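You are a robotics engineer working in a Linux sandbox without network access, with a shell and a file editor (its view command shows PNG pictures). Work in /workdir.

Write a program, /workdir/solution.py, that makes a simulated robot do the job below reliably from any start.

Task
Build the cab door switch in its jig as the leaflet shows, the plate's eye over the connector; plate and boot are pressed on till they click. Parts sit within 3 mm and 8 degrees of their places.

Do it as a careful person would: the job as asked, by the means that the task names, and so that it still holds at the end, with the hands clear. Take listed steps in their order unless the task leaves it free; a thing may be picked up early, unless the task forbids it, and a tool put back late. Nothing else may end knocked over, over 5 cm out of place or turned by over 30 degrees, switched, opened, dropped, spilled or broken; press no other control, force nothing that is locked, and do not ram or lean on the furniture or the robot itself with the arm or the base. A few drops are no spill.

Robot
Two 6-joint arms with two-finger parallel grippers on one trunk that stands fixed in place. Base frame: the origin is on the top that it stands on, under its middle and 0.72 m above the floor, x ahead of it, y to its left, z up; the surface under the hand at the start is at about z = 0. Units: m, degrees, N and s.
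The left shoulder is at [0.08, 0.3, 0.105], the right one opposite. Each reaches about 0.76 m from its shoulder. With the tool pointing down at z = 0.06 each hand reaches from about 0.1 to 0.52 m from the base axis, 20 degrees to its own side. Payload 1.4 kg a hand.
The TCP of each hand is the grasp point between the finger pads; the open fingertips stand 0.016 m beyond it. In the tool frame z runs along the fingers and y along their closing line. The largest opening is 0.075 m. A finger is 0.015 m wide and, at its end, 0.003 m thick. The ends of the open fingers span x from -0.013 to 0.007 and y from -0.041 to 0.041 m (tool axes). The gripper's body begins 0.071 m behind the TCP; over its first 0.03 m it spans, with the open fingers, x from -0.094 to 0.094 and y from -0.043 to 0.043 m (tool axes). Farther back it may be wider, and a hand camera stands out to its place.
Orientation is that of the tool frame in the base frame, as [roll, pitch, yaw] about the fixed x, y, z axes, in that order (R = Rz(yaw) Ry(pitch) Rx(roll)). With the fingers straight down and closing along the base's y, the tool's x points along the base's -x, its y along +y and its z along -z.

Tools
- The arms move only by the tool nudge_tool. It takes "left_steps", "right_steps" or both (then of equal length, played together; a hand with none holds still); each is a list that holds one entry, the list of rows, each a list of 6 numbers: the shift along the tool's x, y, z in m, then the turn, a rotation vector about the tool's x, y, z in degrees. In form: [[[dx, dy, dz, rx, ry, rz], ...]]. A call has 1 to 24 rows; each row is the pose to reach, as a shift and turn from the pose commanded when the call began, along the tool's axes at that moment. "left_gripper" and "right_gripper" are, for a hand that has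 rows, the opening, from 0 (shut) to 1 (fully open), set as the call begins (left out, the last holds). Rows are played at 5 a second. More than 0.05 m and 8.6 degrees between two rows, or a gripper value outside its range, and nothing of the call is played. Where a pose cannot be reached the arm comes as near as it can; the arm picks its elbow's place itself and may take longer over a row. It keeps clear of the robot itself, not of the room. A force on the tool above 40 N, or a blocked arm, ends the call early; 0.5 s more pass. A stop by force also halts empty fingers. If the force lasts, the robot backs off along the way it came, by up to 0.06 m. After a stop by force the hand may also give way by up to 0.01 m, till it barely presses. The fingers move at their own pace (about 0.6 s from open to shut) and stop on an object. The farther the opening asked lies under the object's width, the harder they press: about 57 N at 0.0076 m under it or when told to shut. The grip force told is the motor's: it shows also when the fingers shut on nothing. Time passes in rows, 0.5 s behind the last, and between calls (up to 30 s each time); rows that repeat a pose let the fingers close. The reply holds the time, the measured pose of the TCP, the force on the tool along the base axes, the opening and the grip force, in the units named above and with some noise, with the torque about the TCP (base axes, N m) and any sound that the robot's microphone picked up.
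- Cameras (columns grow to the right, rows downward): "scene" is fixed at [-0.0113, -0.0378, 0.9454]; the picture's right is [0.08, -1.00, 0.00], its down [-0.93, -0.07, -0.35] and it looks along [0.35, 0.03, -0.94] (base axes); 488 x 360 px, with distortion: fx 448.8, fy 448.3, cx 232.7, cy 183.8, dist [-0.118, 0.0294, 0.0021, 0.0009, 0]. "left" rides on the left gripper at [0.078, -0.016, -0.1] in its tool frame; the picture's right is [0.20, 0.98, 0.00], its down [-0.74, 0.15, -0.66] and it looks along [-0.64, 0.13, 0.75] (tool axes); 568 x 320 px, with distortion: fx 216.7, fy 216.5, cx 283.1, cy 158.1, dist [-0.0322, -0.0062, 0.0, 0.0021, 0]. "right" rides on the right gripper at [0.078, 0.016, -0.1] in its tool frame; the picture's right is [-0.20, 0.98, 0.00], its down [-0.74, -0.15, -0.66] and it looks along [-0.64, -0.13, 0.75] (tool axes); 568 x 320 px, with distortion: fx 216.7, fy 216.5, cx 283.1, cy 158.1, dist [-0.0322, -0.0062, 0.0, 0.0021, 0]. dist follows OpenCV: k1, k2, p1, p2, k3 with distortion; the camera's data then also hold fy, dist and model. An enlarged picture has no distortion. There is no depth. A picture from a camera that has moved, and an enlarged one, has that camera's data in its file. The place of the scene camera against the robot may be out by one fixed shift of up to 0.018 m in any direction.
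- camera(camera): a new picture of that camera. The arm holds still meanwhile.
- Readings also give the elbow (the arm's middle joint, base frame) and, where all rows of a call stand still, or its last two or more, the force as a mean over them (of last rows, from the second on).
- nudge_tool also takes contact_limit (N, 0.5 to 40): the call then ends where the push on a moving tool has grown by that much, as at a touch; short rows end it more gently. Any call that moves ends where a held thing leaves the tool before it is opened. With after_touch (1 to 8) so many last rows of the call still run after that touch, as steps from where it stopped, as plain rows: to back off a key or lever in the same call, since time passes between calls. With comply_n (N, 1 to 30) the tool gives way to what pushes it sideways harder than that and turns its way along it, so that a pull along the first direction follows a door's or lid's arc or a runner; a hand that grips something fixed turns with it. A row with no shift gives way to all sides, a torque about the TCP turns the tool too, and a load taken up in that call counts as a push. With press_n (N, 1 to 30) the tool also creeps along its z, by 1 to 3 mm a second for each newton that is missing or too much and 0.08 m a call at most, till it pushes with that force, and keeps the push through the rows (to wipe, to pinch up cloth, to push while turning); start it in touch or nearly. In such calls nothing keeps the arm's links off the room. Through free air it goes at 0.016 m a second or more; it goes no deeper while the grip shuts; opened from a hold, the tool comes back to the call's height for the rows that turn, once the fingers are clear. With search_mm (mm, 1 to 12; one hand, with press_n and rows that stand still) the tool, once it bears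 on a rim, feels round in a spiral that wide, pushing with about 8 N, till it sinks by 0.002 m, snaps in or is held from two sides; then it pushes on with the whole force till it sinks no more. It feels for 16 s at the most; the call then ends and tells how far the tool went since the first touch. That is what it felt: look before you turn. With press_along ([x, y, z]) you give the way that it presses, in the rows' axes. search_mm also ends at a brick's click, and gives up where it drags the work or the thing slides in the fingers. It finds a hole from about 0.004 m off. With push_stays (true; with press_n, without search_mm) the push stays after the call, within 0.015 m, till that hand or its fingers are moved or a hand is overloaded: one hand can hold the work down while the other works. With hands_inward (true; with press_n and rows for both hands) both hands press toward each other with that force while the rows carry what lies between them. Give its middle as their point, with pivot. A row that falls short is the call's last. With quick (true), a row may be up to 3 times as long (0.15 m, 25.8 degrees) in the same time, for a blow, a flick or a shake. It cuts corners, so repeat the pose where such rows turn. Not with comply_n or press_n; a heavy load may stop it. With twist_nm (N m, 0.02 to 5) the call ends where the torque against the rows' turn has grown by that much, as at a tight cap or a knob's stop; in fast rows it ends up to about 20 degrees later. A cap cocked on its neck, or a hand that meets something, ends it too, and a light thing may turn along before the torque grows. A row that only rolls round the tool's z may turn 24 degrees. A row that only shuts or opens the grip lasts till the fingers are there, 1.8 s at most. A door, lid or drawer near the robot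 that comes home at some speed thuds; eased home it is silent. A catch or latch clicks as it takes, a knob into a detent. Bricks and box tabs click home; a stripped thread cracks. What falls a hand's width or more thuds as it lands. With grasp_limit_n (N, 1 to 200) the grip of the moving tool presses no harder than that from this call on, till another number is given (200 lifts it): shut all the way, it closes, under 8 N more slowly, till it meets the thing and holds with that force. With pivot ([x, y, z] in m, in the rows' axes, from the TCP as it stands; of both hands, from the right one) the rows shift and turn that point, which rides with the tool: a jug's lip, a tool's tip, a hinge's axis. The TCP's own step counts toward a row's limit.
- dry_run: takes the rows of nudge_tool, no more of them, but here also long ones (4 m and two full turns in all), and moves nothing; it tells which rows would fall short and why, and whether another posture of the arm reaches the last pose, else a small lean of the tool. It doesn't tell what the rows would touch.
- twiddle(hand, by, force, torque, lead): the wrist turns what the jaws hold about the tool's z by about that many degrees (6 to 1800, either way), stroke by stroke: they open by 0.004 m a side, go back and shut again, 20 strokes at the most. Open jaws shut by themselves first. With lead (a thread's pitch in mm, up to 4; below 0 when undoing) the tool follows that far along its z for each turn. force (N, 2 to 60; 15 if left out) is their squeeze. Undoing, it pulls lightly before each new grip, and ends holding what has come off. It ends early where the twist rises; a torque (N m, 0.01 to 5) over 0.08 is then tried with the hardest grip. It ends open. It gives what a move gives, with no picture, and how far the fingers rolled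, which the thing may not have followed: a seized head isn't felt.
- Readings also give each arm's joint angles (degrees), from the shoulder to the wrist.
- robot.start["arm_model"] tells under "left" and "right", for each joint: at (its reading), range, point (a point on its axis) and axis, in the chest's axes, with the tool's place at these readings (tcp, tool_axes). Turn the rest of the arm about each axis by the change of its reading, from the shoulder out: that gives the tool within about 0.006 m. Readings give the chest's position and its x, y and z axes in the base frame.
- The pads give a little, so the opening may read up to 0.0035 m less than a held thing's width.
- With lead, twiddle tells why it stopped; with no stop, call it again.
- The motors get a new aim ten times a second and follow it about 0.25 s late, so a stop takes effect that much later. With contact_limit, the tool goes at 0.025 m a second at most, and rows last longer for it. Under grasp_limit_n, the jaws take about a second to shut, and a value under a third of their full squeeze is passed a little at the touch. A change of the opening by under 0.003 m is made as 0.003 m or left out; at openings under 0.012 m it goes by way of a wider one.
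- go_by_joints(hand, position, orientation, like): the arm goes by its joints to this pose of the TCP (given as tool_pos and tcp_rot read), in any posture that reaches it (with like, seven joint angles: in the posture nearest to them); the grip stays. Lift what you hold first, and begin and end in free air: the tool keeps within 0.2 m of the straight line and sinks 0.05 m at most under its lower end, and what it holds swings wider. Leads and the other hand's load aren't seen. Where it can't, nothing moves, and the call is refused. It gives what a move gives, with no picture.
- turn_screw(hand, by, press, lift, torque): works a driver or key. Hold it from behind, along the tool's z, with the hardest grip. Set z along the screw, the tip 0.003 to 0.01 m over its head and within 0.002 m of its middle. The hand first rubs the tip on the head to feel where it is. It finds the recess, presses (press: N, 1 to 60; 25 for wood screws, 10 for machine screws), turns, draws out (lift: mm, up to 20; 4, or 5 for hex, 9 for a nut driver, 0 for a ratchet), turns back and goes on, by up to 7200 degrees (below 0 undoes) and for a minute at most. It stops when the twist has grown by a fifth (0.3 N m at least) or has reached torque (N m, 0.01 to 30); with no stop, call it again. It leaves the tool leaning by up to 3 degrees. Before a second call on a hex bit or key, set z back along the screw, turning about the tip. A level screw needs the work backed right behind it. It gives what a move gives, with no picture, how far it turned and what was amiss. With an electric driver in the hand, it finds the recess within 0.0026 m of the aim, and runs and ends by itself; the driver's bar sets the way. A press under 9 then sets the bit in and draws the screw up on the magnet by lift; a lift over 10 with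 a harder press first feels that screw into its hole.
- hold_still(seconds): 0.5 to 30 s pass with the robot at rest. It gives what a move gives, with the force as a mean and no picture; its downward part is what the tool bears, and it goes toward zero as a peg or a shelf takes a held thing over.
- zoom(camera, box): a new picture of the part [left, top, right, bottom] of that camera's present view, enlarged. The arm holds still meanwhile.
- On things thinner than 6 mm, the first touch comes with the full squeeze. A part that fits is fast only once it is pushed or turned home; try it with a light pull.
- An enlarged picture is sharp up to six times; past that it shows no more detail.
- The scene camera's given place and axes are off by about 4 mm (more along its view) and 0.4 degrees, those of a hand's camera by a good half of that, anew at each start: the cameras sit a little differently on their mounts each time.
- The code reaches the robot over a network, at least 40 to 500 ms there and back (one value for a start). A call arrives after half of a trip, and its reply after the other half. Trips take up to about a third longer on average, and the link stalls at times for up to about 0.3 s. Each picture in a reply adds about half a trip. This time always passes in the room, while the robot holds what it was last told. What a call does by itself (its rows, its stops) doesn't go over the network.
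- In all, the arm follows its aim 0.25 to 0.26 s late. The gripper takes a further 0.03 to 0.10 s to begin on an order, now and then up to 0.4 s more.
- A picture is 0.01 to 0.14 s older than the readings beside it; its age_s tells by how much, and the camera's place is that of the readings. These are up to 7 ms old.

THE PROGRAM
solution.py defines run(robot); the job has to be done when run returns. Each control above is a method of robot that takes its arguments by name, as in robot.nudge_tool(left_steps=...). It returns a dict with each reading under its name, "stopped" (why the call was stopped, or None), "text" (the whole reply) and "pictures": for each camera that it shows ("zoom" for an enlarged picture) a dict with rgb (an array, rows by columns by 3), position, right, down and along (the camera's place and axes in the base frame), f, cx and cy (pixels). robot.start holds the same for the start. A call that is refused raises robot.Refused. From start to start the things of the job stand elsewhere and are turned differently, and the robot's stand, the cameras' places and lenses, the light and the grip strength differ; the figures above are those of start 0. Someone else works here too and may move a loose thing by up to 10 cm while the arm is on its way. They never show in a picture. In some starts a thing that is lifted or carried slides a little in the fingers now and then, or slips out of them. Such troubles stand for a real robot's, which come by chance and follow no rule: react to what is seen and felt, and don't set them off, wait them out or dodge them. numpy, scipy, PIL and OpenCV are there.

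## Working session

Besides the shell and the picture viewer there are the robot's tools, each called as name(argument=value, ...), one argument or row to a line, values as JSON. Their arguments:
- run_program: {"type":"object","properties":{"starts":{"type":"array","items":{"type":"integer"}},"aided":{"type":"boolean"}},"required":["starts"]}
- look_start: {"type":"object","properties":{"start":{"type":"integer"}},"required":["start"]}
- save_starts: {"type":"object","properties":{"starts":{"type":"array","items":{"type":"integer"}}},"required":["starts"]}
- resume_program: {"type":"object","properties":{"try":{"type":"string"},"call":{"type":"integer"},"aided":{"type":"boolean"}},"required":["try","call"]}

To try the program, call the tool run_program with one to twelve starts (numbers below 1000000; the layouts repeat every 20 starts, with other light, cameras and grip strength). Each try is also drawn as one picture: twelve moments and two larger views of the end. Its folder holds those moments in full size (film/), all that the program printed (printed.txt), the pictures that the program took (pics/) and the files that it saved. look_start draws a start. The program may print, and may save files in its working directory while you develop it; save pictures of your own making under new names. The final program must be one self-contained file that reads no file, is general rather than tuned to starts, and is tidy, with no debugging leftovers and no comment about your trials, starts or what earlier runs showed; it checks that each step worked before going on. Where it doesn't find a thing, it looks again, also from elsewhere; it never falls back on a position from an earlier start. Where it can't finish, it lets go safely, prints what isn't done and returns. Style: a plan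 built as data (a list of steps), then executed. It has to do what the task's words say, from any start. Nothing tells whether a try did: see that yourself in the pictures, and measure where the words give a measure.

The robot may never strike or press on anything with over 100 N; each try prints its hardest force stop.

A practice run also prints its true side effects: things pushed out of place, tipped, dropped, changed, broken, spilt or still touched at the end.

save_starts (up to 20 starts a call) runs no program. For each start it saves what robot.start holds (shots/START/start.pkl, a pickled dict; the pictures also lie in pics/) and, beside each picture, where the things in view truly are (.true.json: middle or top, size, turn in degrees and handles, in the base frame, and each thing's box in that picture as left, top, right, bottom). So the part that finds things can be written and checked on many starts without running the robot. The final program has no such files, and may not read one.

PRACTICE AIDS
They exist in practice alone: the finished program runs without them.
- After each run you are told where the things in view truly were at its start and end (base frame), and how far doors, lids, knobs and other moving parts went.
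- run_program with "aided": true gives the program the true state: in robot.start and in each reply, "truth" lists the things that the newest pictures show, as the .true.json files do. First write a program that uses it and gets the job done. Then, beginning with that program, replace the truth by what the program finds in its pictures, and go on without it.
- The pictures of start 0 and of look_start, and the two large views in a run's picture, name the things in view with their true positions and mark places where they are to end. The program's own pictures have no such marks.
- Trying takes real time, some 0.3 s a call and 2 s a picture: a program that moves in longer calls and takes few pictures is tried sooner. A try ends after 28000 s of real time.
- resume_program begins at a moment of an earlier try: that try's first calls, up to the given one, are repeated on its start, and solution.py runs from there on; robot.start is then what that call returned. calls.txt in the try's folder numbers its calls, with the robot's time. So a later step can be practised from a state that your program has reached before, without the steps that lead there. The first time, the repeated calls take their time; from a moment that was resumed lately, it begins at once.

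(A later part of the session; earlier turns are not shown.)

```bash
cd /workdir && cat src/f_find.py src/g_bench.py
```

```text
# ---------------------------------------------------------------- finding things in pictures

CELL = 0.05
LIKELY, SURE = 0.42, 0.62


def on_bench(places):
    return (np.abs(places[..., :2] - [0.29, 0]) < [0.27, 0.42]).all(axis=-1)


def patches(view, look, shortest, longest):
    """The poses of the oblong patches of a colour, each facing both ways."""
    pixels = np.mgrid[:view.size[1]:3, :view.size[0]:3][::-1].transpose(1, 2, 0)
    places = view.on_level(pixels.reshape(-1, 2), 0.015)
    mask = look.holds(view.colours(pixels)) & view.open_to(places).reshape(pixels.shape[:2])
    labels = cv2.connectedComponents(mask.astype(np.uint8))[1].ravel()
    found = []
    for label in np.flatnonzero(np.bincount(labels)[1:] > 35) + 1:
        corners = cv2.boxPoints(cv2.minAreaRect((places[labels == label, :2] / MM).astype(np.float32))) * MM
        short, long = sorted((corners[1] - corners[0], corners[2] - corners[1]), key=np.linalg.norm)
        middle = np.r_[corners.mean(axis=0), 0]
        if shortest < np.linalg.norm(long) < longest and np.linalg.norm(short) > 0.018 and on_bench(middle):
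            found += [pose(middle, turn(bearing(way * long) * Z)) for way in (1, -1)]
    return found


def fit_fixture(shape, view, guess, reach):
    """A large thing's pose in a view whose camera may be off by some centimetres and degrees."""
    spread = np.array([10, 10, 10, 4, 4, 10]) * STEP
    starts = scan(shape, [view], [guess @ pose(R=turn(a * DEG * Z)) for a in range(-9, 10, 3)], slides(reach))
    fits = [fit_shape(shape, [view], T, spread, (6, 4, 3, 2, 1.2, 0.7)) for _, T in starts]
    return max(fits + [Fit(guess)], key=lambda fit: fit.score * min(fit.seen, 200))


def find_fixture(shape, views, look, shortest, longest):
    """The pose of a large thing that stands level on the bench, or None."""
    fits = [fit_fixture(shape, view, T, 0.03) for view in views for T in patches(view, look, shortest, longest)]
    best = max(fits + [Fit(np.eye(4))], key=lambda fit: fit.score * min(fit.seen, 300))
    if best.score > 0.55 and best.seen > 120:
        return pose(best.pose[:3, 3] * [1, 1, 0], turn(bearing(best.pose[:3, 0]) * Z))
    return None


def find_leaflets(views, jig):
    """The leaflets that stand behind the work, found by where they cut off the blue mat."""
    grid = np.stack(np.meshgrid(np.arange(0.25, 0.6, 0.002), np.arange(-0.44, 0.6, 0.01), 0.0), -1).reshape(-1, 3)
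    grid = grid[JIG.gap_to(apply(inv(jig), grid)) > 0.025]
    feet = np.zeros((0, 3))
    for view in views:
        places = grid[view.open_to(grid - 0.004 * X) & view.open_to(grid + 0.02 * X)]
        if len(places):
            tones = view.colours(view.project(places[:, None] + np.outer([-4, 4, 9, 14, 20], X) * MM))
            blue = tones[:, :, 1] < -0.3
            feet = np.vstack([feet, places[blue[:, 0] & ~blue[:, 1:].any(axis=1) & (tones[:, 1:, 0].max(axis=1) > 4.7)]])
    leaflets = []
    while len(feet):
        lines = [(x, slope) for x in np.arange(0.25, 0.6, 0.004) for slope in np.arange(-0.2, 0.21, 0.04)]
        near = [feet[np.abs(feet[:, 0] - x - slope * feet[:, 1]) < 0.008] for x, slope in lines]
        foot = max(near, key=lambda points: len(np.unique(points[:, 1])) + len(points) / 100)
        ys = np.unique(foot[:, 1])
        ys = max(np.split(ys, np.flatnonzero(np.diff(ys) > 0.045) + 1), key=len)
        if len(ys) < 9:
            break
        foot = foot[(foot[:, 1] >= ys[0]) & (foot[:, 1] <= ys[-1])]
        slope, x = np.polyfit(foot[:, 1], foot[:, 0], 1)
        y = (ys[0] + ys[-1]) / 2
        leaflets.append((leaflet_shape(np.ptp(ys) / MM + 40), pose([x + slope * y, y, 0], turn(-slope * Z))))
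        feet = feet[np.abs(feet[:, 1] - y) > np.ptp(ys) / 2 + 0.005]
    return leaflets


def rating(part, view, fit):
    """How well a fit shows the part: by its edges, its colour and how much of it is in sight."""
    inner = apply(fit.pose, part.shape.inner)
    colours = view.colours(view.project(inner[view.open_to(inner)]))
    if len(colours) < 10:
        return 0.0
    value = fit.score * min(len(colours) / len(inner) + 0.25, 1) * min(part.look.holds(colours).mean() / part.look.share, 1) ** 2
    if part.look is BROWN:
        around = apply(fit.pose, part.shape.middle) * [1, 1, 0] + slides(0.045)[::7]
        around = around[view.open_to(around)]
        brown = around[view.colours(view.project(around))[:, 1] > 0.8 * np.median(colours[:, 1])]
        back = inv(fit.pose)
        value *= (1 + part.shape.hides(apply(back, view.eye), apply(back, brown), 1.5 * MM).sum()) / (1 + len(brown))
    return value


def refit(part, view, guess, reach, turns=(0,)):
    """The rating and the fit of the part near a guessed pose."""
    seen, middle = part.seen_in(view, guess[:3, 3]), pose(apply(guess, part.shape.middle))
    poses = [middle @ pose(R=turn(a * DEG * Z)) @ inv(middle) @ guess for a in turns]
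    tilt = 10 if part is PLATE else 4
    fits = [fit_shape(part.shape, [seen], T, np.array([5, 5, 5, tilt, tilt, 8]) * STEP, (3, 2, 1.2, 0.7, 0.5))
            for _, T in scan(part.shape, [seen], poses, slides(reach), 2)]
    return max([(rating(part, view, fit), fit) for fit in fits] + [(0.0, Fit(guess))], key=lambda item: item[0])


def busy_cells(part, view):
    """The middles of the squares of bench in which the view shows corners or curves near the part's colour."""
    corners = sum(cv2.cornerMinEigenVal(channel, 7) for channel in cv2.split(cv2.GaussianBlur(view.tone, (0, 0), 1)))
    pixels = np.argwhere(corners[4:-4:2, 4:-4:2] > part.look.contrast)[:20000, ::-1] * 2 + 4
    if len(pixels) == 0:
        return []
    places = view.on_level(pixels[part.look.holds(view.colours(pixels))], 0.012)
    places = places[view.open_to(places) & on_bench(places)]
    cells, counts = np.unique(np.round(places[:, :2] / CELL), axis=0, return_counts=True)
    return np.c_[cells * CELL, 0 * counts][counts >= 5]


def detect(part, view, rests, cells):
    """The (rating, pose) pairs of whatever in these squares may be the part, lying in one of these ways."""
    shifts, found = slides(0.6 * CELL), []
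    for rest in rests:
        poses, hits = part.resting([rest]), []
        for cell in cells:
            hits += scan(part.shape, [part.seen_in(view, cell)], [shifted(T, cell) for T in poses], shifts, 4)
        for _, T in distinct(part, hits, 4):
            value, fit = refit(part, view, T, 0.002)
            found.append((value, fit.pose))
    return found


def alike(part, A, B, distance=0.012, degrees=25):
    """Whether two poses show the part lying the same way at the same place."""
    ways = angle(A[:3, 2], B[:3, 2]) if part.round else np.linalg.norm(difference(A, B)[3:])
    ways = min(ways, np.pi - ways) if part is SPRING else ways
    return ways < degrees * DEG and np.linalg.norm((apply(A, part.shape.middle) - apply(B, part.shape.middle))[:2]) < distance


def distinct(part, rated, count):
    """The best of the (rating, pose) pairs that differ from one another."""
    kept = []
    for value, T in sorted(rated, key=lambda item: -item[0]):
        if len(kept) < count and not any(alike(part, T, other) for _, other in kept):
            kept.append((value, T))
    return kept


def cross_check(part, views, rated):
    """Rates the likeliest poses anew by all the views that show their places."""
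    poses = [T for value, T in distinct(part, rated, 7) if value > 0.3]
    totals, weights = np.zeros(len(poses)), np.full(len(poses), 0.15)
    for view in views:
        for k, T in enumerate(poses):
            share = view.open_to(apply(T, part.shape.inner)).mean()
            if share > 0.7:
                totals[k] += share * refit(part, view, T, 0.012, (-4, 0, 4))[0]
                weights[k] += share
    return list(zip(totals / weights, poses))


@dataclass
class Belief:
    """A pose and its covariance, sharpened look by look while the hand moves about."""
    pose: np.ndarray
    covariance: np.ndarray
    camera: np.ndarray

    def add(self, fit, view):
        shift, swing = np.linalg.norm(difference(view.camera, self.camera).reshape(2, 3), axis=1)
        drift = np.repeat([0.5 * MM + 0.01 * shift + 3 * MM * swing, 0.2 * DEG + 0.02 * swing], 3)
        before = self.covariance + np.diag(drift ** 2)
        ray = np.r_[unit(fit.pose[:3, 3] - view.eye), 0, 0, 0]
        noise = np.linalg.inv(fit.information + np.eye(6)) + np.diag((0.3 * STEP) ** 2) + np.outer(ray, ray) * (3 * MM) ** 2
        gain = before @ np.linalg.inv(before + noise)
        self.pose = moved(self.pose, gain @ difference(fit.pose, self.pose))
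        self.covariance, self.camera = before - gain @ before, view.camera


# ---------------------------------------------------------------- the bench: where things are

STATIONS = [(side, 0.25, y, 90) for side in (1, -1) for y in (0.28, 0.17, 0.06)]
MORE_STATIONS = [(side, x, y, heading) for side in (1, -1)
                 for x, y, heading in ((0.22, 0.1, 45), (0.22, 0.22, 130), (0.2, 0.26, 20), (0.2, 0.04, 115))]
DETOURS = sorted((np.array([-back, 0, up]) for back in (0, 0.015, 0.03, 0.06) for up in np.arange(0, 0.08, 0.01)),
                 key=lambda shift: shift[2] - 1.5 * shift[0])
NO_LOAD = np.zeros((0, 3))


def parked(arm):
    return pose([0.22, 0.335 * arm.sign, 0.135], hand_axes(0))


def apart(tool, other):
    """The distance between two hands, as a share of what they should keep."""
    return np.linalg.norm(apply(tool, [-0.04, 0, -0.1]) - apply(other, [-0.04, 0, -0.1])) / 0.235


class Bench:
    """The two arms and what they have seen of the bench."""

    def __init__(self, robot):
        self.arms = [Arm(robot, "right"), Arm(robot, "left")]
        self.jig = None
        self.walls = [(TRUNK, np.eye(4))]
        self.boards = []
        self.loose = {}       # the loose parts' poses on the bench
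        self.built = {}       # the fitted parts' poses in the jig
        self.pictures = []
        self.let_downs = []   # places where a close look did not show the part

    def other(self, arm):
        return self.arms[arm is self.arms[0]]

    # Keeping clear

    def things(self, but=None):
        standing = {**self.loose, **{part: self.jig @ T for part, T in self.built.items()}}
        jig = [] if self.jig is None else [(JIG, self.jig)]
        return jig + self.boards + [(part.shape, T) for part, T in standing.items() if part is not but]

    @staticmethod
    def gaps(tool, opening, things, load=NO_LOAD):
        """How far the hand, with the points of its load, stays from each thing."""
        opening = round(opening / MM)
        points, back = apply(tool, np.vstack([hand_points(opening), load])), inv(tool)
        return np.array([min(shape.gap_to(apply(inv(T), points)).min(),
                             hand_shape(opening).gap_to(apply(back @ T, shape.corners)).min()) for shape, T in things])

    def crowding(self, arm, tool, opening, but=None):
        """Grows as the hand comes near the things on the bench, the walls or the other hand."""
        near = [(shape, T) for shape, T in self.things(but) if np.linalg.norm(T[:3, 3] - tool[:3, 3]) < 0.2]
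        low = apply(tool, hand_points(round(opening / MM)))
        return 4 * shortfall([*self.gaps(tool, opening, near) / 0.005, *self.gaps(tool, opening, self.walls) / 0.02,
                              low[np.linalg.norm(low - tool[:3, 3], axis=1) > 0.03, 2].min() / 0.005,
                              (apart(tool, parked(self.other(arm))) - 0.8) / 0.2])

    # Moving about

    def route(self, arm, goal, opening, load=NO_LOAD):
        """Joint angles on a way to the goal that keeps the hand and its load above and off everything known."""
        first, last = arm.joints, arm.nearest(goal)
        start, end = arm.tool[:3, 3], goal[:3, 3]
        count = int(max(np.linalg.norm(end - start) / 0.026, np.abs(last - first).max() / (6 * DEG))) + 2
        floor = 0.04 if len(load) else 0.055 if self.loose else 0.105
        obstacles, seeds, poses, detours = self.things() + self.walls, np.linspace(first, last, count), [], []
        for joints, place in zip(seeds, np.linspace(start, end, count)):
            T = pose(place, arm.tool_at(joints)[:3, :3])
            lift = max(floor - apply(T, np.vstack([hand_points(round(opening / MM)), load]))[:, 2].min(), 0) * Z
            clear = (shift for shift in DETOURS if self.gaps(shifted(T, lift + shift), opening, obstacles, load).min() > 0.014)
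            poses.append(T)
            detours.append(np.abs(lift + next(clear, 0.03 * Z)))
        detours = maximum_filter1d(np.array(detours), 5, axis=0) * [-1, 1, 1]
        path = arm.line(shifted(poses[0], detours[0]), first)
        path += [arm.nearest(shifted(T, shift), joints) for T, shift, joints in zip(poses, detours, seeds)][1:]
        return path + arm.line(goal, path[-1])[:-1] + [arm.nearest(goal, last)]

    def travel(self, arm, goal, opening=None, load=NO_LOAD):
        arm.fix = np.eye(4)
        *by, joints = self.route(arm, goal, max(arm.opening, opening or 0), load)
        arm.land(joints, by=by, opening=opening)
        if np.linalg.norm(difference(arm.tool, arm.tool_at(joints))[:3]) > 0.02:
            raise Trouble(f"the {arm.side} hand was held up on its way")

    def park(self, arm):
        arm.fix = np.eye(4)
        if np.abs(difference(arm.tool_at(arm.nearest(parked(arm))), arm.tool) / STEP).max() > 15:
            self.travel(arm, parked(arm))

    # The jig, and the arms' errors as it shows them

    def sight_jig(self, arm, joints, view):
        fit = fit_fixture(JIG, view, self.jig, 0.06)
        if fit.score > 0.6 and fit.seen > 150:
            arm.sightings.append((joints, inv(view.camera) @ fit.pose, fit.information))
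            self.calibrate()

    def calibrate(self):
        """Finds the jig's pose and the joints' offsets that agree best with all sightings."""
        def jig_pose(x):
            return pose(x[:3] * MM, turn(x[3] * DEG * Z))
        noise = np.diag((np.repeat([0.7, 0.3], 3) * STEP) ** 2)
        seen = [(k, arm, joints, arm.mount @ jig, np.linalg.cholesky(np.linalg.inv(noise + np.linalg.inv(information))).T)
                for k, arm in enumerate(self.arms) for joints, jig, information in arm.sightings]

        def misfit(x):
            offsets = x[4:].reshape(2, 6)
            errors = [weights @ difference(arm.forward(joints + offsets[k] * DEG) @ jig, jig_pose(x))
                      for k, arm, joints, jig, weights in seen]
            return np.concatenate([*errors, *offsets / [1.6, 1.4, 1.4, 2.5, 1.4, 2.8], x[2:3] / 0.3])
        start = np.r_[self.jig[:2, 3] / MM, 0, bearing(self.jig[:3, 0]) / DEG, *[arm.offsets / DEG for arm in self.arms]]
        x = least_squares(misfit, start, loss="soft_l1", f_scale=2.0, max_nfev=10).x
        self.jig = jig_pose(x)
        for arm, offsets in zip(self.arms, x[4:].reshape(2, 6) * DEG):
            arm.offsets, arm.fix = offsets, np.eye(4)

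    # Looking over the bench

    def views(self, first=0):
        """The pictures of the bench, one by one, with their cameras placed as is now known."""
        for arm, joints, picture in self.pictures[first:]:
            tool = arm.forward(joints + arm.offsets)
            view = View(picture, tool @ arm.mount)
            view.blockers = [(hand_shape(75), tool, 2 * MM)] + [(shape, T, 0) for shape, T in self.walls]
            view.blockers += [(part.shape, self.jig @ T, 2 * MM) for part, T in self.built.items()]
            yield view

    def sweep(self, side, x, y, heading):
        """Takes a hand to a station and pictures the band of bench before its fingers."""
        arm = self.arms[side > 0]
        self.park(self.other(arm))
        self.travel(arm, pose([x, y * side, 0.135], hand_axes(-side * heading * DEG)), 0.075)
        arm.knows_fingers = arm.knows_fingers or arm.find_own_fingers()
        height, width = arm.lens["rgb"].shape[:2]
        for left in (0.04, 0.46):
            view = arm.picture([left * width, 0, (left + 0.5) * width, 0.5 * height])
            self.pictures.append((arm, arm.joints, view.picture))

    def find_jig(self):
        for arm in self.arms:
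            arm.glide(pose([0.24, *arm.tool[1:3, 3]], arm.tool[:3, :3]), 0.028)
        for stations in (STATIONS, MORE_STATIONS):
            for station in stations:
                self.sweep(*station)
            self.jig = find_fixture(JIG, self.views(), GREEN, 0.04, 0.1)
            if self.jig is not None:
                return
        raise Trouble("the jig is nowhere to be seen")

    def learn_arms(self):
        """Sights the jig from several sides with each hand, and then places the walls and the kit board."""
        for (arm, joints, _), view in zip(self.pictures, self.views()):
            if view.inside(view.project(self.jig[:3, 3]), 20):
                self.sight_jig(arm, joints, view)
        self.walls[1:] = find_leaflets(self.views(), self.jig)
        for arm in self.arms:
            self.park(self.other(arm))
            for swing, height in ((50, 0.125), (-10, 0.085), (-75, 0.11)):
                R = hand_axes(bearing(self.jig[:3, 3] - arm.base) - arm.sign * swing * DEG)
                self.travel(arm, self.cleared(pose(self.jig[:3, 3] + 0.02 * R[:, 0] + height * Z, R), 0.075))
                view = arm.look_at(apply(self.jig, JIG.corners), 0.025)
                self.pictures.append((arm, arm.joints, view.picture))
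                self.sight_jig(arm, arm.joints, view)
        if min(len(arm.sightings) for arm in self.arms) < 2:
            raise Trouble("the jig could not be made out well enough")
        del self.walls[1:]
        self.walls += find_leaflets(self.views(), self.jig)
        board = find_fixture(BOARD, self.views(), SLATE, 0.06, 0.16)
        self.boards = [] if board is None else [(BOARD, board)]

    def cleared(self, tool, opening):
        """The pose, drawn up or back as far as is needed to keep the hand off everything known."""
        obstacles = self.things() + self.walls
        options = [shifted(tool, shift) for shift in DETOURS]
        return next((T for T in options if self.gaps(T, opening, obstacles).min() > 0.012), tool)

    def candidates(self, part, first=0):
        """What may be the part in the pictures, best first; odd ways of lying are tried when the usual one fails."""
        def doubted(rated):
            return [(value - 0.2 * sum(other is part and alike(part, T, place, 0.02, 180) for other, place in self.let_downs), T)
                    for value, T in rated]
        found, best = [], []
        for rests in ([part.rests] if part is SPRING else [part.rests[:1], part.rests[1:]]):
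            found += [hit for view in self.views(first) for hit in detect(part, view, rests, busy_cells(part, view))]
            best = distinct(part, doubted(cross_check(part, self.views(first), found)), 2)
            if best and best[0][0] > SURE:
                break
        print('  candidates',part.name,[(round(v,2),(T[:3,3]/MM).round().tolist(),round(angle(T[:3,2],Z)/DEG)) for v,T in best])
        return best + [(0.0, None)]

    def find_parts(self):
        for part in PARTS:
            value, T = self.candidates(part)[0]
            if value > LIKELY:
                self.loose[part] = T

    def search(self, part, near):
        """Looks over the bench afresh for a part, beginning near a place."""
        self.pictures = []
        for stations in (STATIONS, MORE_STATIONS):
            for station in sorted(stations, key=lambda s: (s[0] * near[1] < 0, abs(s[0] * (s[2] + 0.03) - near[1]))):
                self.sweep(*station)
                value, T = self.candidates(part, len(self.pictures) - 2)[0]
                if value > SURE:
                    break
            else:
                value, T = self.candidates(part)[0]
            if value > LIKELY:
                self.loose[part] = T
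                return
        raise Lost(f"the {part.name} is nowhere to be seen")
```

```bash
cd /workdir && cat tmp/h_job_old.py; cat dev/mk.sh dev/rec.py dev/aid.py dev/fake.py dev/hist.py dev/data.py
```

```text
# ---------------------------------------------------------------- picking up and putting in

def strain(arm, joints):
    """Grows as joints near their ends and as the arm stretches out."""
    room = np.minimum(joints - arm.limits[0], arm.limits[1] - joints) / ([10, 10, 10, 4, 10, 10] * np.array(DEG))
    return np.square(np.maximum(1 - room, 0)).sum() + 3 * max(1 - joints[2] / (50 * DEG), 0) ** 2


def with_yaw(T, like):
    """T turned about its own z axis so that it faces as nearly as may be as the other pose does."""
    return pose(T[:3, 3], turn_onto(like[:3, 2], T[:3, 2]) @ like[:3, :3])


@dataclass
class Grasp:
    arm: Arm
    hold: np.ndarray      # the tool in the part's frame
    cost: float


class Job(Bench):

    def __init__(self, robot):
        super().__init__(robot)
        self.loose, self.built = {}, {}
        self.held = None

    def seat(self, part, height=None):
        base = self.jig @ (self.built[HOUSING] if part is not HOUSING else POCKET)
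        return shifted(base, (part.seat if height is None else height) * Z)

    def things(self, but=None):
        standing = [(part.shape, T) for part, T in self.loose.items() if part is not but]
        return [(JIG, self.jig)] + standing + [(part.shape, self.jig @ T) for part, T in self.built.items() if part is not but]

    def blockers(self, but=None):
        return [(shape, T, 0.5 * MM) for shape, T in self.things(but)] + [arm.blocker() for arm in self.arms]

    def crowding(self, tool, opening, but=None):
        """Grows as the hand comes near the things on the bench or the robot's own post."""
        points = apply(tool, hand_points(opening))
        gaps = [shape.gap_to(apply(inv(T), points)).min() / 0.006 for shape, T in self.things(but)]
        gaps.append((np.hypot(points[:, 0], points[:, 1]) - np.where(points[:, 2] < 0.06, 0.06, 0.04)).min() / 0.015)
        gaps.append(points[:, 2].min() / 0.002)
        return 4 * np.square(np.maximum(1 - np.array(gaps), 0)).sum()

    def placing(self, arm, part, hold):
        """The cost of the best way to hold the part in its seat, and the part's pose there."""
        seat, options = self.seat(part, part.mouth), []
        for spin in (np.arange(0, 360, 30) if part.round else [0]):
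            T = seat @ pose(R=turn(spin * DEG * Z))
            joints = arm.joints_for(T @ hold)
            if joints is not None:
                options.append((2 * strain(arm, joints) + 0.1 * joints[5] ** 2, T))
        return min(options, key=lambda option: option[0], default=(np.inf, seat))

    def choose_grasp(self, part, arms):
        place, grasps = self.loose[part], []
        for arm, pitch in itertools.product(arms, np.array([0, -12, 12, 25]) * DEG):
            at_seat = None
            for heading in np.array(part.headings or range(0, 360, 15)) * DEG:
                R = hand_axes(heading, pitch)
                hold = pose((part.tips + 0.005) * Z - 0.011 * R[:, 2], R)
                joints = arm.joints_for(place @ hold)
                if joints is None:
                    continue
                if at_seat is None or not part.round:
                    at_seat = self.placing(arm, part, hold)[0]
                cost = at_seat + strain(arm, joints) + 0.05 * joints[5] ** 2 + (pitch / (15 * DEG)) ** 2
                grasps.append(Grasp(arm, hold, cost + self.crowding(place @ hold, part.width + 0.016, part)))
        return min(grasps, key=lambda grasp: grasp.cost, default=Grasp(arms[0], np.eye(4), np.inf))

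    def inspect(self, arm, part, reach):
        """Looks closely at a loose part and puts its place right."""
        guess = self.loose[part]
        view = arm.look_at(apply(guess, part.shape.corners), reach + 0.004)
        view.blockers = self.blockers(part)
        view = part.seen_in(view, guess)
        turns = [0] if part.round else np.array([-8, 0, 8]) * DEG
        starts = scan(part.shape, view, [moved(guess, np.r_[0, 0, 0, a * Z]) for a in turns], reach)
        tilt, lift = (8, 4) if part is PLATE else (0.7, 1.2)
        spread = np.array([5, 5, lift, tilt, tilt, 8]) * STEP
        fit = max((fit_shape(part.shape, [view], T, spread, (3, 2, 1.2, 0.7, 0.5)) for _, T in starts), key=lambda f: f.score)
        print('  inspect',part.name,round(fit.score,2),(difference(fit.pose,guess)/STEP).round(1))
        self.loose[part] = with_yaw(fit.pose, guess) if part.round else fit.pose
        return fit.score

    def pick(self, part):
        grasp = self.choose_grasp(part, self.arms)
        print('grasp',part.name,grasp.arm.side,round(grasp.cost,2))
        if not np.isfinite(grasp.cost):
            raise Trouble("no grasp")
        arm, hold = grasp.arm, grasp.hold
        self.park(self.other(arm))
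        opening = part.width + 0.018
        self.travel(arm, shifted(self.loose[part] @ hold, 0.035 * Z), opening=opening)
        self.inspect(arm, part, 0.018)
        for attempt in range(3):
            goal = self.loose[part] @ hold
            if attempt == 0:
                arm.land(arm.nearest(shifted(goal, 0.022 * Z), arm.joints))
            *by, joints = arm.line(goal, arm.joints, 0.006)
            arm.land(joints, np.array([0, 1, 1, 1, 0, 0]) if attempt == 0 else np.ones(6))
            self.inspect(arm, part, 0.005)
            miss = difference(inv(self.loose[part] @ hold) @ arm.tool, np.eye(4)) / STEP
            print('  at grasp',miss.round(1))
            if np.all(np.abs(miss[:3]) < [1.8, 2.5, 1.8]):
                break
        held = inv(arm.tool) @ self.loose.pop(part)
        arm.grip(0, grasp_limit_n=part.squeeze)
        print('  opening',arm.opening,arm.reply[arm.side+'_grasp_force'])
        side = held[:3, 1] * np.sign(held[1, 1]) if abs(held[1, 1]) > 0.7 else held[:3, 0] * np.sign(held[1, 0])
        side = unit(Y - held[1, 2] * held[:3, 2]) if part.round else side
        held = pose(held[:3, 3] * [1, 0, 1], turn_onto(side, Y) @ held[:3, :3])
        self.held = held
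        return arm

    def watch(self, arm):
        """Brings the free hand's camera to look at the jig from the side."""
        target, options = self.jig[:3, 3] + 0.05 * Z, []
        for azimuth in np.arange(70, 135, 10) * DEG:
            R = hand_axes(np.pi + arm.sign * azimuth, 40 * DEG)
            eye = target + 0.3 * np.array([np.cos(azimuth), arm.sign * np.sin(azimuth), 0.42])
            tool = pose(eye - R @ arm.mount[:3, 3], R)
            joints = arm.nearest(tool)
            miss = np.abs(difference(arm.tool_at(joints), tool) / STEP).max()
            options.append((miss + strain(arm, joints) + (azimuth / DEG - 105) ** 2 / 2000 + max(eye[0] - 0.27, 0) * 100, tool))
        tool = min(options, key=lambda option: option[0])[1]
        if np.abs(difference(tool, arm.tool) / STEP).max() > 20:
            self.travel(arm, tool, opening=0.075)

    def jig_view(self, arm, points, carried=None):
        """A picture of the jig and the points, with the arm's pose put right by the jig in it."""
        view = arm.look_at(np.vstack([points, apply(self.jig, np.array(rectangle((-36, 40), (-30, 30))) @ [[MM, 0, 0], [0, MM, 0]] + 0.015 * Z)]), 0.01)
        view.blockers = self.blockers()[1:] + ([(*carried, 2 * MM)] if carried else [])
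        spread = np.array([3, 3, 3, 1, 1, 1]) * STEP
        fit = Fit(self.jig)
        for reach in (0.004, 0.015):
            for start in [self.jig] + [T for _, T in scan(JIG, view, [self.jig], reach)]:
                fit = max(fit, fit_shape(JIG, [view], start, spread, (3, 2, 1.2, 0.7, 0.5), self.jig), key=lambda f: f.score)
            if fit.score > 0.55:
                break
        print('    jig',arm.side,round(fit.score,2),fit.seen,(difference(fit.pose,self.jig)/STEP).round(1))
        if fit.score < 0.35:
            return None
        correction = self.jig @ inv(fit.pose)
        arm.fix, view.camera = correction @ arm.fix, correction @ view.camera
        return view

    def locate(self, arm, part, guess, spread, carried=False):
        """A part's pose at the jig, from both hands' cameras. guess gives the pose expected."""
        views = []
        for viewer in (arm, self.other(arm)):
            views.append(self.jig_view(viewer, apply(guess(), part.shape.corners), (part.shape, guess())))
        views = [view for view in views if view]
        for view in views:
            view.blockers = self.blockers(part)
        views = [part.seen_in(view, guess()) for view in views]
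        spread = np.array(spread) * STEP
        rng = np.random.default_rng(0)
        starts = [moved(guess(), rng.normal(0, 0.7 * spread) * (k > 0)) for k in range(6)]
        fit = max((fit_shape(part.shape, views, T, spread, (3, 2, 1.2, 0.7, 0.5), guess()) for T in starts), key=lambda f: f.score)
        print('  locate',part.name,round(fit.score,2),fit.seen,(difference(fit.pose,guess())/STEP).round(1))
        return fit

    def lowered(self, arm, joints, height):
        """The joints with the shoulder alone turned till the held part is at a height."""
        joints = joints.copy()
        for _ in range(3):
            here, there = ((arm.tool_at(joints + step * np.eye(6)[1]) @ self.held)[2, 3] for step in (0, 0.01))
            joints[1] += 0.01 * (height - here) / (there - here)
        return joints

    def miss(self, arm, part, entry):
        """How far the held part would miss the entry if the shoulder lowered it now."""
        joints = self.lowered(arm, arm.joints, entry[2, 3])
        there = arm.tool_at(joints) @ self.held
        return difference(with_yaw(entry, there) if part.round else entry, there), joints

    def align(self, arm, part, entry):
        """Brings the held part to hang where the shoulder alone will lower it into its entry."""
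        for attempt in range(8):
            goal = with_yaw(entry, arm.tool @ self.held) if part.round else entry
            if attempt == 0 or attempt > 0 and not good:
                arm.settle(self.lowered(arm, arm.nearest(goal @ inv(self.held), arm.joints), entry[2, 3] + 0.009))
            miss = self.miss(arm, part, entry)[0] / STEP
            good = np.linalg.norm(miss[:2]) < 0.55 + 0.05 * attempt and np.abs(miss[3:]).max() < 1
            print('  settled',miss.round(1),'gap',round(((arm.tool @ self.held)[2, 3] - entry[2, 3])*1000,1))
            if good:
                self.measure(arm, part)
                miss = self.miss(arm, part, entry)[0] / STEP
                print('  seen',miss.round(1))
                good = np.linalg.norm(miss[:2]) < 0.65 + 0.05 * attempt and np.abs(miss[3:]).max() < 1.5
                if good:
                    return

    def measure(self, arm, part):
        fit = self.locate(arm, part, lambda: arm.tool @ self.held, [1.5, 1.5, 1.5, 3, 3, 3])
        self.held = inv(arm.tool) @ (with_yaw(fit.pose, arm.tool @ self.held) if part.round else fit.pose)

    def height(self, arm):
        return (arm.tool @ self.held)[2, 3]

    def put_in(self, arm, part):
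        entry = shifted(self.placing(arm, part, inv(self.held))[1], -0.001 * Z)
        self.travel(arm, shifted(entry, 0.012 * Z) @ inv(self.held))
        self.watch(self.other(arm))
        self.measure(arm, part)
        for attempt in range(3):
            self.align(arm, part, entry)
            above = arm.joints
            inside = self.lowered(arm, above, entry[2, 3] - 0.005)
            drag = DRAG * np.eye(6)[1]
            arm.play([arm.aim + drag + share * (inside - above) for share in np.linspace(0.15, 1, 8)])
            print('  dipped',(difference(arm.tool @ self.held,entry)/STEP).round(1),arm.force)
            if self.height(arm) < entry[2, 3] - 0.0025:
                break
            arm.play([above - drag] * 2)
        goal = shifted(with_yaw(entry, arm.tool @ self.held) if part.round else entry, (part.release - part.mouth + 0.001) * Z)
        path = arm.line(goal @ inv(self.held), arm.joints, 0.002)
        said = arm.play([joints + DRAG * APPROACH * [0, 1, 1, 1, 0, 0] for joints in path])
        print('  lowered',(difference(arm.tool @ self.held,goal)/STEP).round(1),arm.force,'click' in said)
        return said

    def press(self, arm, point, forces):
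        joints = arm.joints
        for low, high in zip(forces, forces[1:]):
            said = arm.play([arm.pushing(joints, point, force) for force in np.linspace(low, high, 4)[1:]])
            print('  press',high,arm.force,((arm.tool[:3,3]-arm.tool_at(joints)[:3,3])/MM).round(1),arm.reply['stopped'],'click' in said)
            if "click" in said or arm.reply["stopped"]:
                break
        arm.play(list(np.linspace(arm.aim, arm.joints, 5)[1:]))
        return "click" in said

    def let_go(self, arm, part):
        arm.grip(part.width + 0.016, grasp_limit_n=200)
        path = arm.line(shifted(arm.tool, 0.04 * Z), arm.joints, 0.008)
        arm.play([joints - DRAG * APPROACH * [0, 1, 1, 1, 0, 0] for joints in path])
        self.held = None
#!/bin/bash
# mk.sh [extra files]: dev build with recorder
cd /workdir; cat src/[a-y]_*.py "$@" dev/rec.py > solution.py; python3 -m py_compile solution.py && wc -l solution.py


import pickle as _pickle, traceback as _tb, time as _time
class _Rec:
    def __init__(s,robot):
        s._r=robot; s.Refused=robot.Refused; s.log=[]; s.old=[]
        if 'RESUME' in globals():
            s.old=_pickle.load(open('/workdir/runs/%s/log.pkl'%RESUME[0],'rb'))[:RESUME[1]+1]
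            s.start=s._old()
        else:
            s.start=robot.start; s._add('start',{},robot.start)
    def _old(s):
        e=s.old[len(s.log)]; s.log.append(e); r=dict(e['r'])
        r['pictures']={c:{**p,'rgb':cv2.imdecode(np.frombuffer(p['png'],np.uint8),1)} for c,p in r['pictures'].items()}
        if len(s.log)==len(s.old): print('--- live from',len(s.log),r['clock'],s._r.start['clock'])
        return r
    def _add(s,name,kw,r):
        o={k:v for k,v in r.items() if k!='pictures'}
        o['pictures']={c:{**{k:v for k,v in p.items() if k!='rgb'},'png':cv2.imencode('.png',np.ascontiguousarray(p['rgb']))[1].tobytes()} for c,p in r.get('pictures',{}).items()}
        s.log.append(dict(tag=name,kw=kw,r=o))
    def __getattr__(s,name):
        def call(**kw):
            if len(s.log)<len(s.old): return s._old()
            r=getattr(s._r,name)(**kw); s._add(name,kw,r); return r
        return call
_inner_run=run
def run(robot):
    r=_Rec(robot); t=_time.process_time()
    try: _inner_run(r)
    except Exception: print(_tb.format_exc()[-1500:])
    finally:
        import os
        _pickle.dump(r.log,open('log.pkl','wb')); print('calls',len(r.log),'pics',sum(len(e['r']['pictures']) for e in r.log),'cpu',round(_time.process_time()-t),os.path.exists('/workdir/runs/011_start12/log.pkl'))

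def from_truth(job,robot):
    D={}
    for e in robot.log if hasattr(robot,'log') and isinstance(robot.log,list) else robot.L[:robot.i+1]:
        for t in e['r'].get('truth',[]): D[t['name']]=t
    for part,n,c in ((HOUSING,'brown switch housing',(8,0,18)),(SPRING,'coil spring',(0,0,12.5)),(PLUNGER,'white plunger',(0,0,15.5)),(PLATE,'steel switch plate',(18.2,0,-1.15)),(BOOT,'black rubber boot',(0,0,11))):
        t=D[n]; R=turn(t['yaw']*DEG*Z)@turn(t['tilt']*DEG*Y)
        job.loose[part]=pose(np.array(t['centre'])-R@(np.array(c)*MM),R)
# kinematics-only stand-in and replay of recorded tries
exec(open('/workdir/dev/lib.py').read())
class End(Exception): pass
class Replay:
    class Refused(Exception): pass
    def __init__(s,run,verbose=False):
        s.L=load(run); s.start=s.L[0]['r']; s.i=0; s.verbose=verbose
    def __getattr__(s,name):
        def call(**kw):
            s.i+=1
            if s.i>=len(s.L): raise End('end of log')
            e=s.L[s.i]
            if e['tag']!=name or (name=='zoom' and kw['camera']!=e['kw']['camera']): raise End(f'diverged at {s.i}: {name} vs {e["tag"]}')
            return e['r']
        return call
NAMES={'housing':'brown switch housing','spring':'coil spring','plunger':'white plunger','plate':'steel switch plate','boot':'black rubber boot'}
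def true_things(L):
    D={}
    for e in L:
        for t in e['r'].get('truth',[]): D.setdefault(t['name'],t)
    return D
def mosaic(views,sc=1500):
    xs=np.arange(0.56,0.0,-1/sc); ys=np.arange(0.4,-0.4,-1/sc); P=np.stack(np.broadcast_arrays(xs[:,None],ys[None],0.0),-1)
    out=np.zeros(P.shape,np.float32); best=np.zeros(P.shape[:2])
    for v in views:
        px=v.project(P); ok=v.open_to(P.reshape(-1,3)).reshape(P.shape[:2])
        w=ok*(-unit(P-v.eye)[...,2]); im=cv2.remap(v.rgb,px.astype(np.float32),None,cv2.INTER_LINEAR)
        out[w>best]=im[w>best]; best=np.maximum(best,w)
    return out[:,:,::-1].astype(np.uint8).copy(),lambda p:(int((0.4-p[1])*sc),int((0.56-p[0])*sc))
def refresh(b):
    for arm,q,v in b.views:
        T=arm.tool_at(q); v.camera=T@arm.mount; v.blockers=[(v.blockers[0][0],T,v.blockers[0][2])]
    return [v for _,_,v in b.views]
# overlays: record the best fit per (shape, views) while replaying
FITS=[]; KEEP=[]
_fit_shape=fit_shape
def fit_shape(shape,views,*a,**k):
    f=_fit_shape(shape,views,*a,**k)
    for v in views if KEEP else []:
        old=[e for e in FITS if e['rgb'] is v.rgb and e['shape'] is shape]
        if old and old[0]['fit'].score>=f.score: continue
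        e=dict(rgb=v.rgb,shape=shape,fit=f,px=v.edges_of(shape,f.pose)[2],)
        if old: old[0].update(e)
        else: FITS.append(e)
    return f
def overlays(r,ids,sc=1.0,cols=3,gamma=0.8,out='/workdir/tmp/a.png'):
    ims=[];names=[]
    for i in ids:
        if not r.L[i]['r']['pictures']: continue
        rgb=pic(r.L[i])['rgb']; im=cv2.resize((255*(rgb[:,:,::-1]/255.)**gamma).astype(np.uint8),None,fx=sc,fy=sc,interpolation=cv2.INTER_CUBIC); nm=str(i)
        for k,e in enumerate([e for e in FITS if np.shares_memory(e['rgb'],rgb)]):
            nm+=f" {e['fit'].score:.2f}"
            for p in e['px']: cv2.circle(im,tuple(int(round(c*16)) for c in (p+0.5)*sc-0.5),8,[(0,0,255),(255,0,255),(0,255,255),(0,255,0)][k%4],-1,cv2.LINE_AA,4)
        ims.append(im); names.append(nm)
    cv2.imwrite(out,tile(ims,cols,names))
def pics(r): return [i for i,e in enumerate(r.L) if i and e['r']['pictures']]
def replay(name,fn=None,quiet=True):
    import io,contextlib
    r=Replay(name); FITS.clear(); KEEP.append(1); buf=io.StringIO()
    try:
        with contextlib.redirect_stdout(buf if quiet else sys.stdout): (fn or run)(r)
    except End as e: print(e)
    r.out=buf.getvalue(); return r
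MOVES=[]
_play=Arm.play
def play(self,aims,*a,**k):
    q0,a0=self.joints,self.aim; r=_play(self,aims,*a,**k)
    MOVES.append(dict(i=self.robot.i,side=self.side,q0=q0,a0=a0,aims=np.array(aims),q=self.joints,F=self.force,M=np.array(self.reply[self.side+'_moment']),arm=self,said=r)); return r
Arm.play=play
import sys,pickle,re,numpy as np
L=pickle.load(open(f'/workdir/runs/{sys.argv[1]}/log.pkl','rb'))
N={'brown switch housing':'H','coil spring':'S','white plunger':'P','steel switch plate':'T','black rubber boot':'B'}
last={}
lo=int(sys.argv[2]) if len(sys.argv)>2 else 0; hi=int(sys.argv[3]) if len(sys.argv)>3 else 9999
for i,e in enumerate(L):
    r=e['r']; out=[]
    for t in r.get('truth',[]):
        n=N.get(t['name'])
        if not n: continue
        v=np.r_[np.array(t['centre'])*1000,t['yaw'],t['tilt']]
        if n not in last or np.abs(v-last[n])[[0,1,2,4]].max()>1.5: out.append(f"{n} {v.round(1).tolist()}"); last[n]=v
    txt=[l for l in r.get('text','').split('\n') if re.search('sound|heard|click|thud|slip|left the|stopp|block|short|sank|felt',l,re.I)]
    if (out or txt or r.get('stopped')) and lo<=i<=hi: print(i,r['clock'],e['tag'],e['kw'].get('camera',''),*out,*[t[:200] for t in txt],r.get('stopped') or '')
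exec(open('/workdir/dev/fake.py').read())
RUNS=['013_start0']+[f'014_start{s}' for s in range(101,111)]+['015_start111','013_start12']+[f'015_start{s}' for s in range(113,120)]
class Feed:
    def __init__(s,L): s.L=L; s.start=L[0]['r']; s.i=0
    def zoom(s,**kw): return s.L[s.i]['r']
def gather(name,cls=None):
    "bench with fingers found; lists of (arm,joints,view) for sweeps and jig looks"
    L=load(name); f=Feed(L); b=(cls or Bench)(f); sweeps=[]; looks=[]; n=0
    for i,e in enumerate(L):
        f.i=i
        if e['tag']!='zoom': 
            for a in b.arms: a.take(e['r'])
            continue
        n+=1
        if n>(21 if name!='015_start115' else 23): break
        arm=b.arms[e['kw']['camera']=='left']; box=e['kw']['box']
        if not arm.knows_fingers: arm.knows_fingers=arm.find_own_fingers(); continue
        (sweeps if len(sweeps)<12 else looks).append((arm,arm.joints,pic(e)))
    return b,sweeps,looks,true_things(L[:i])
```

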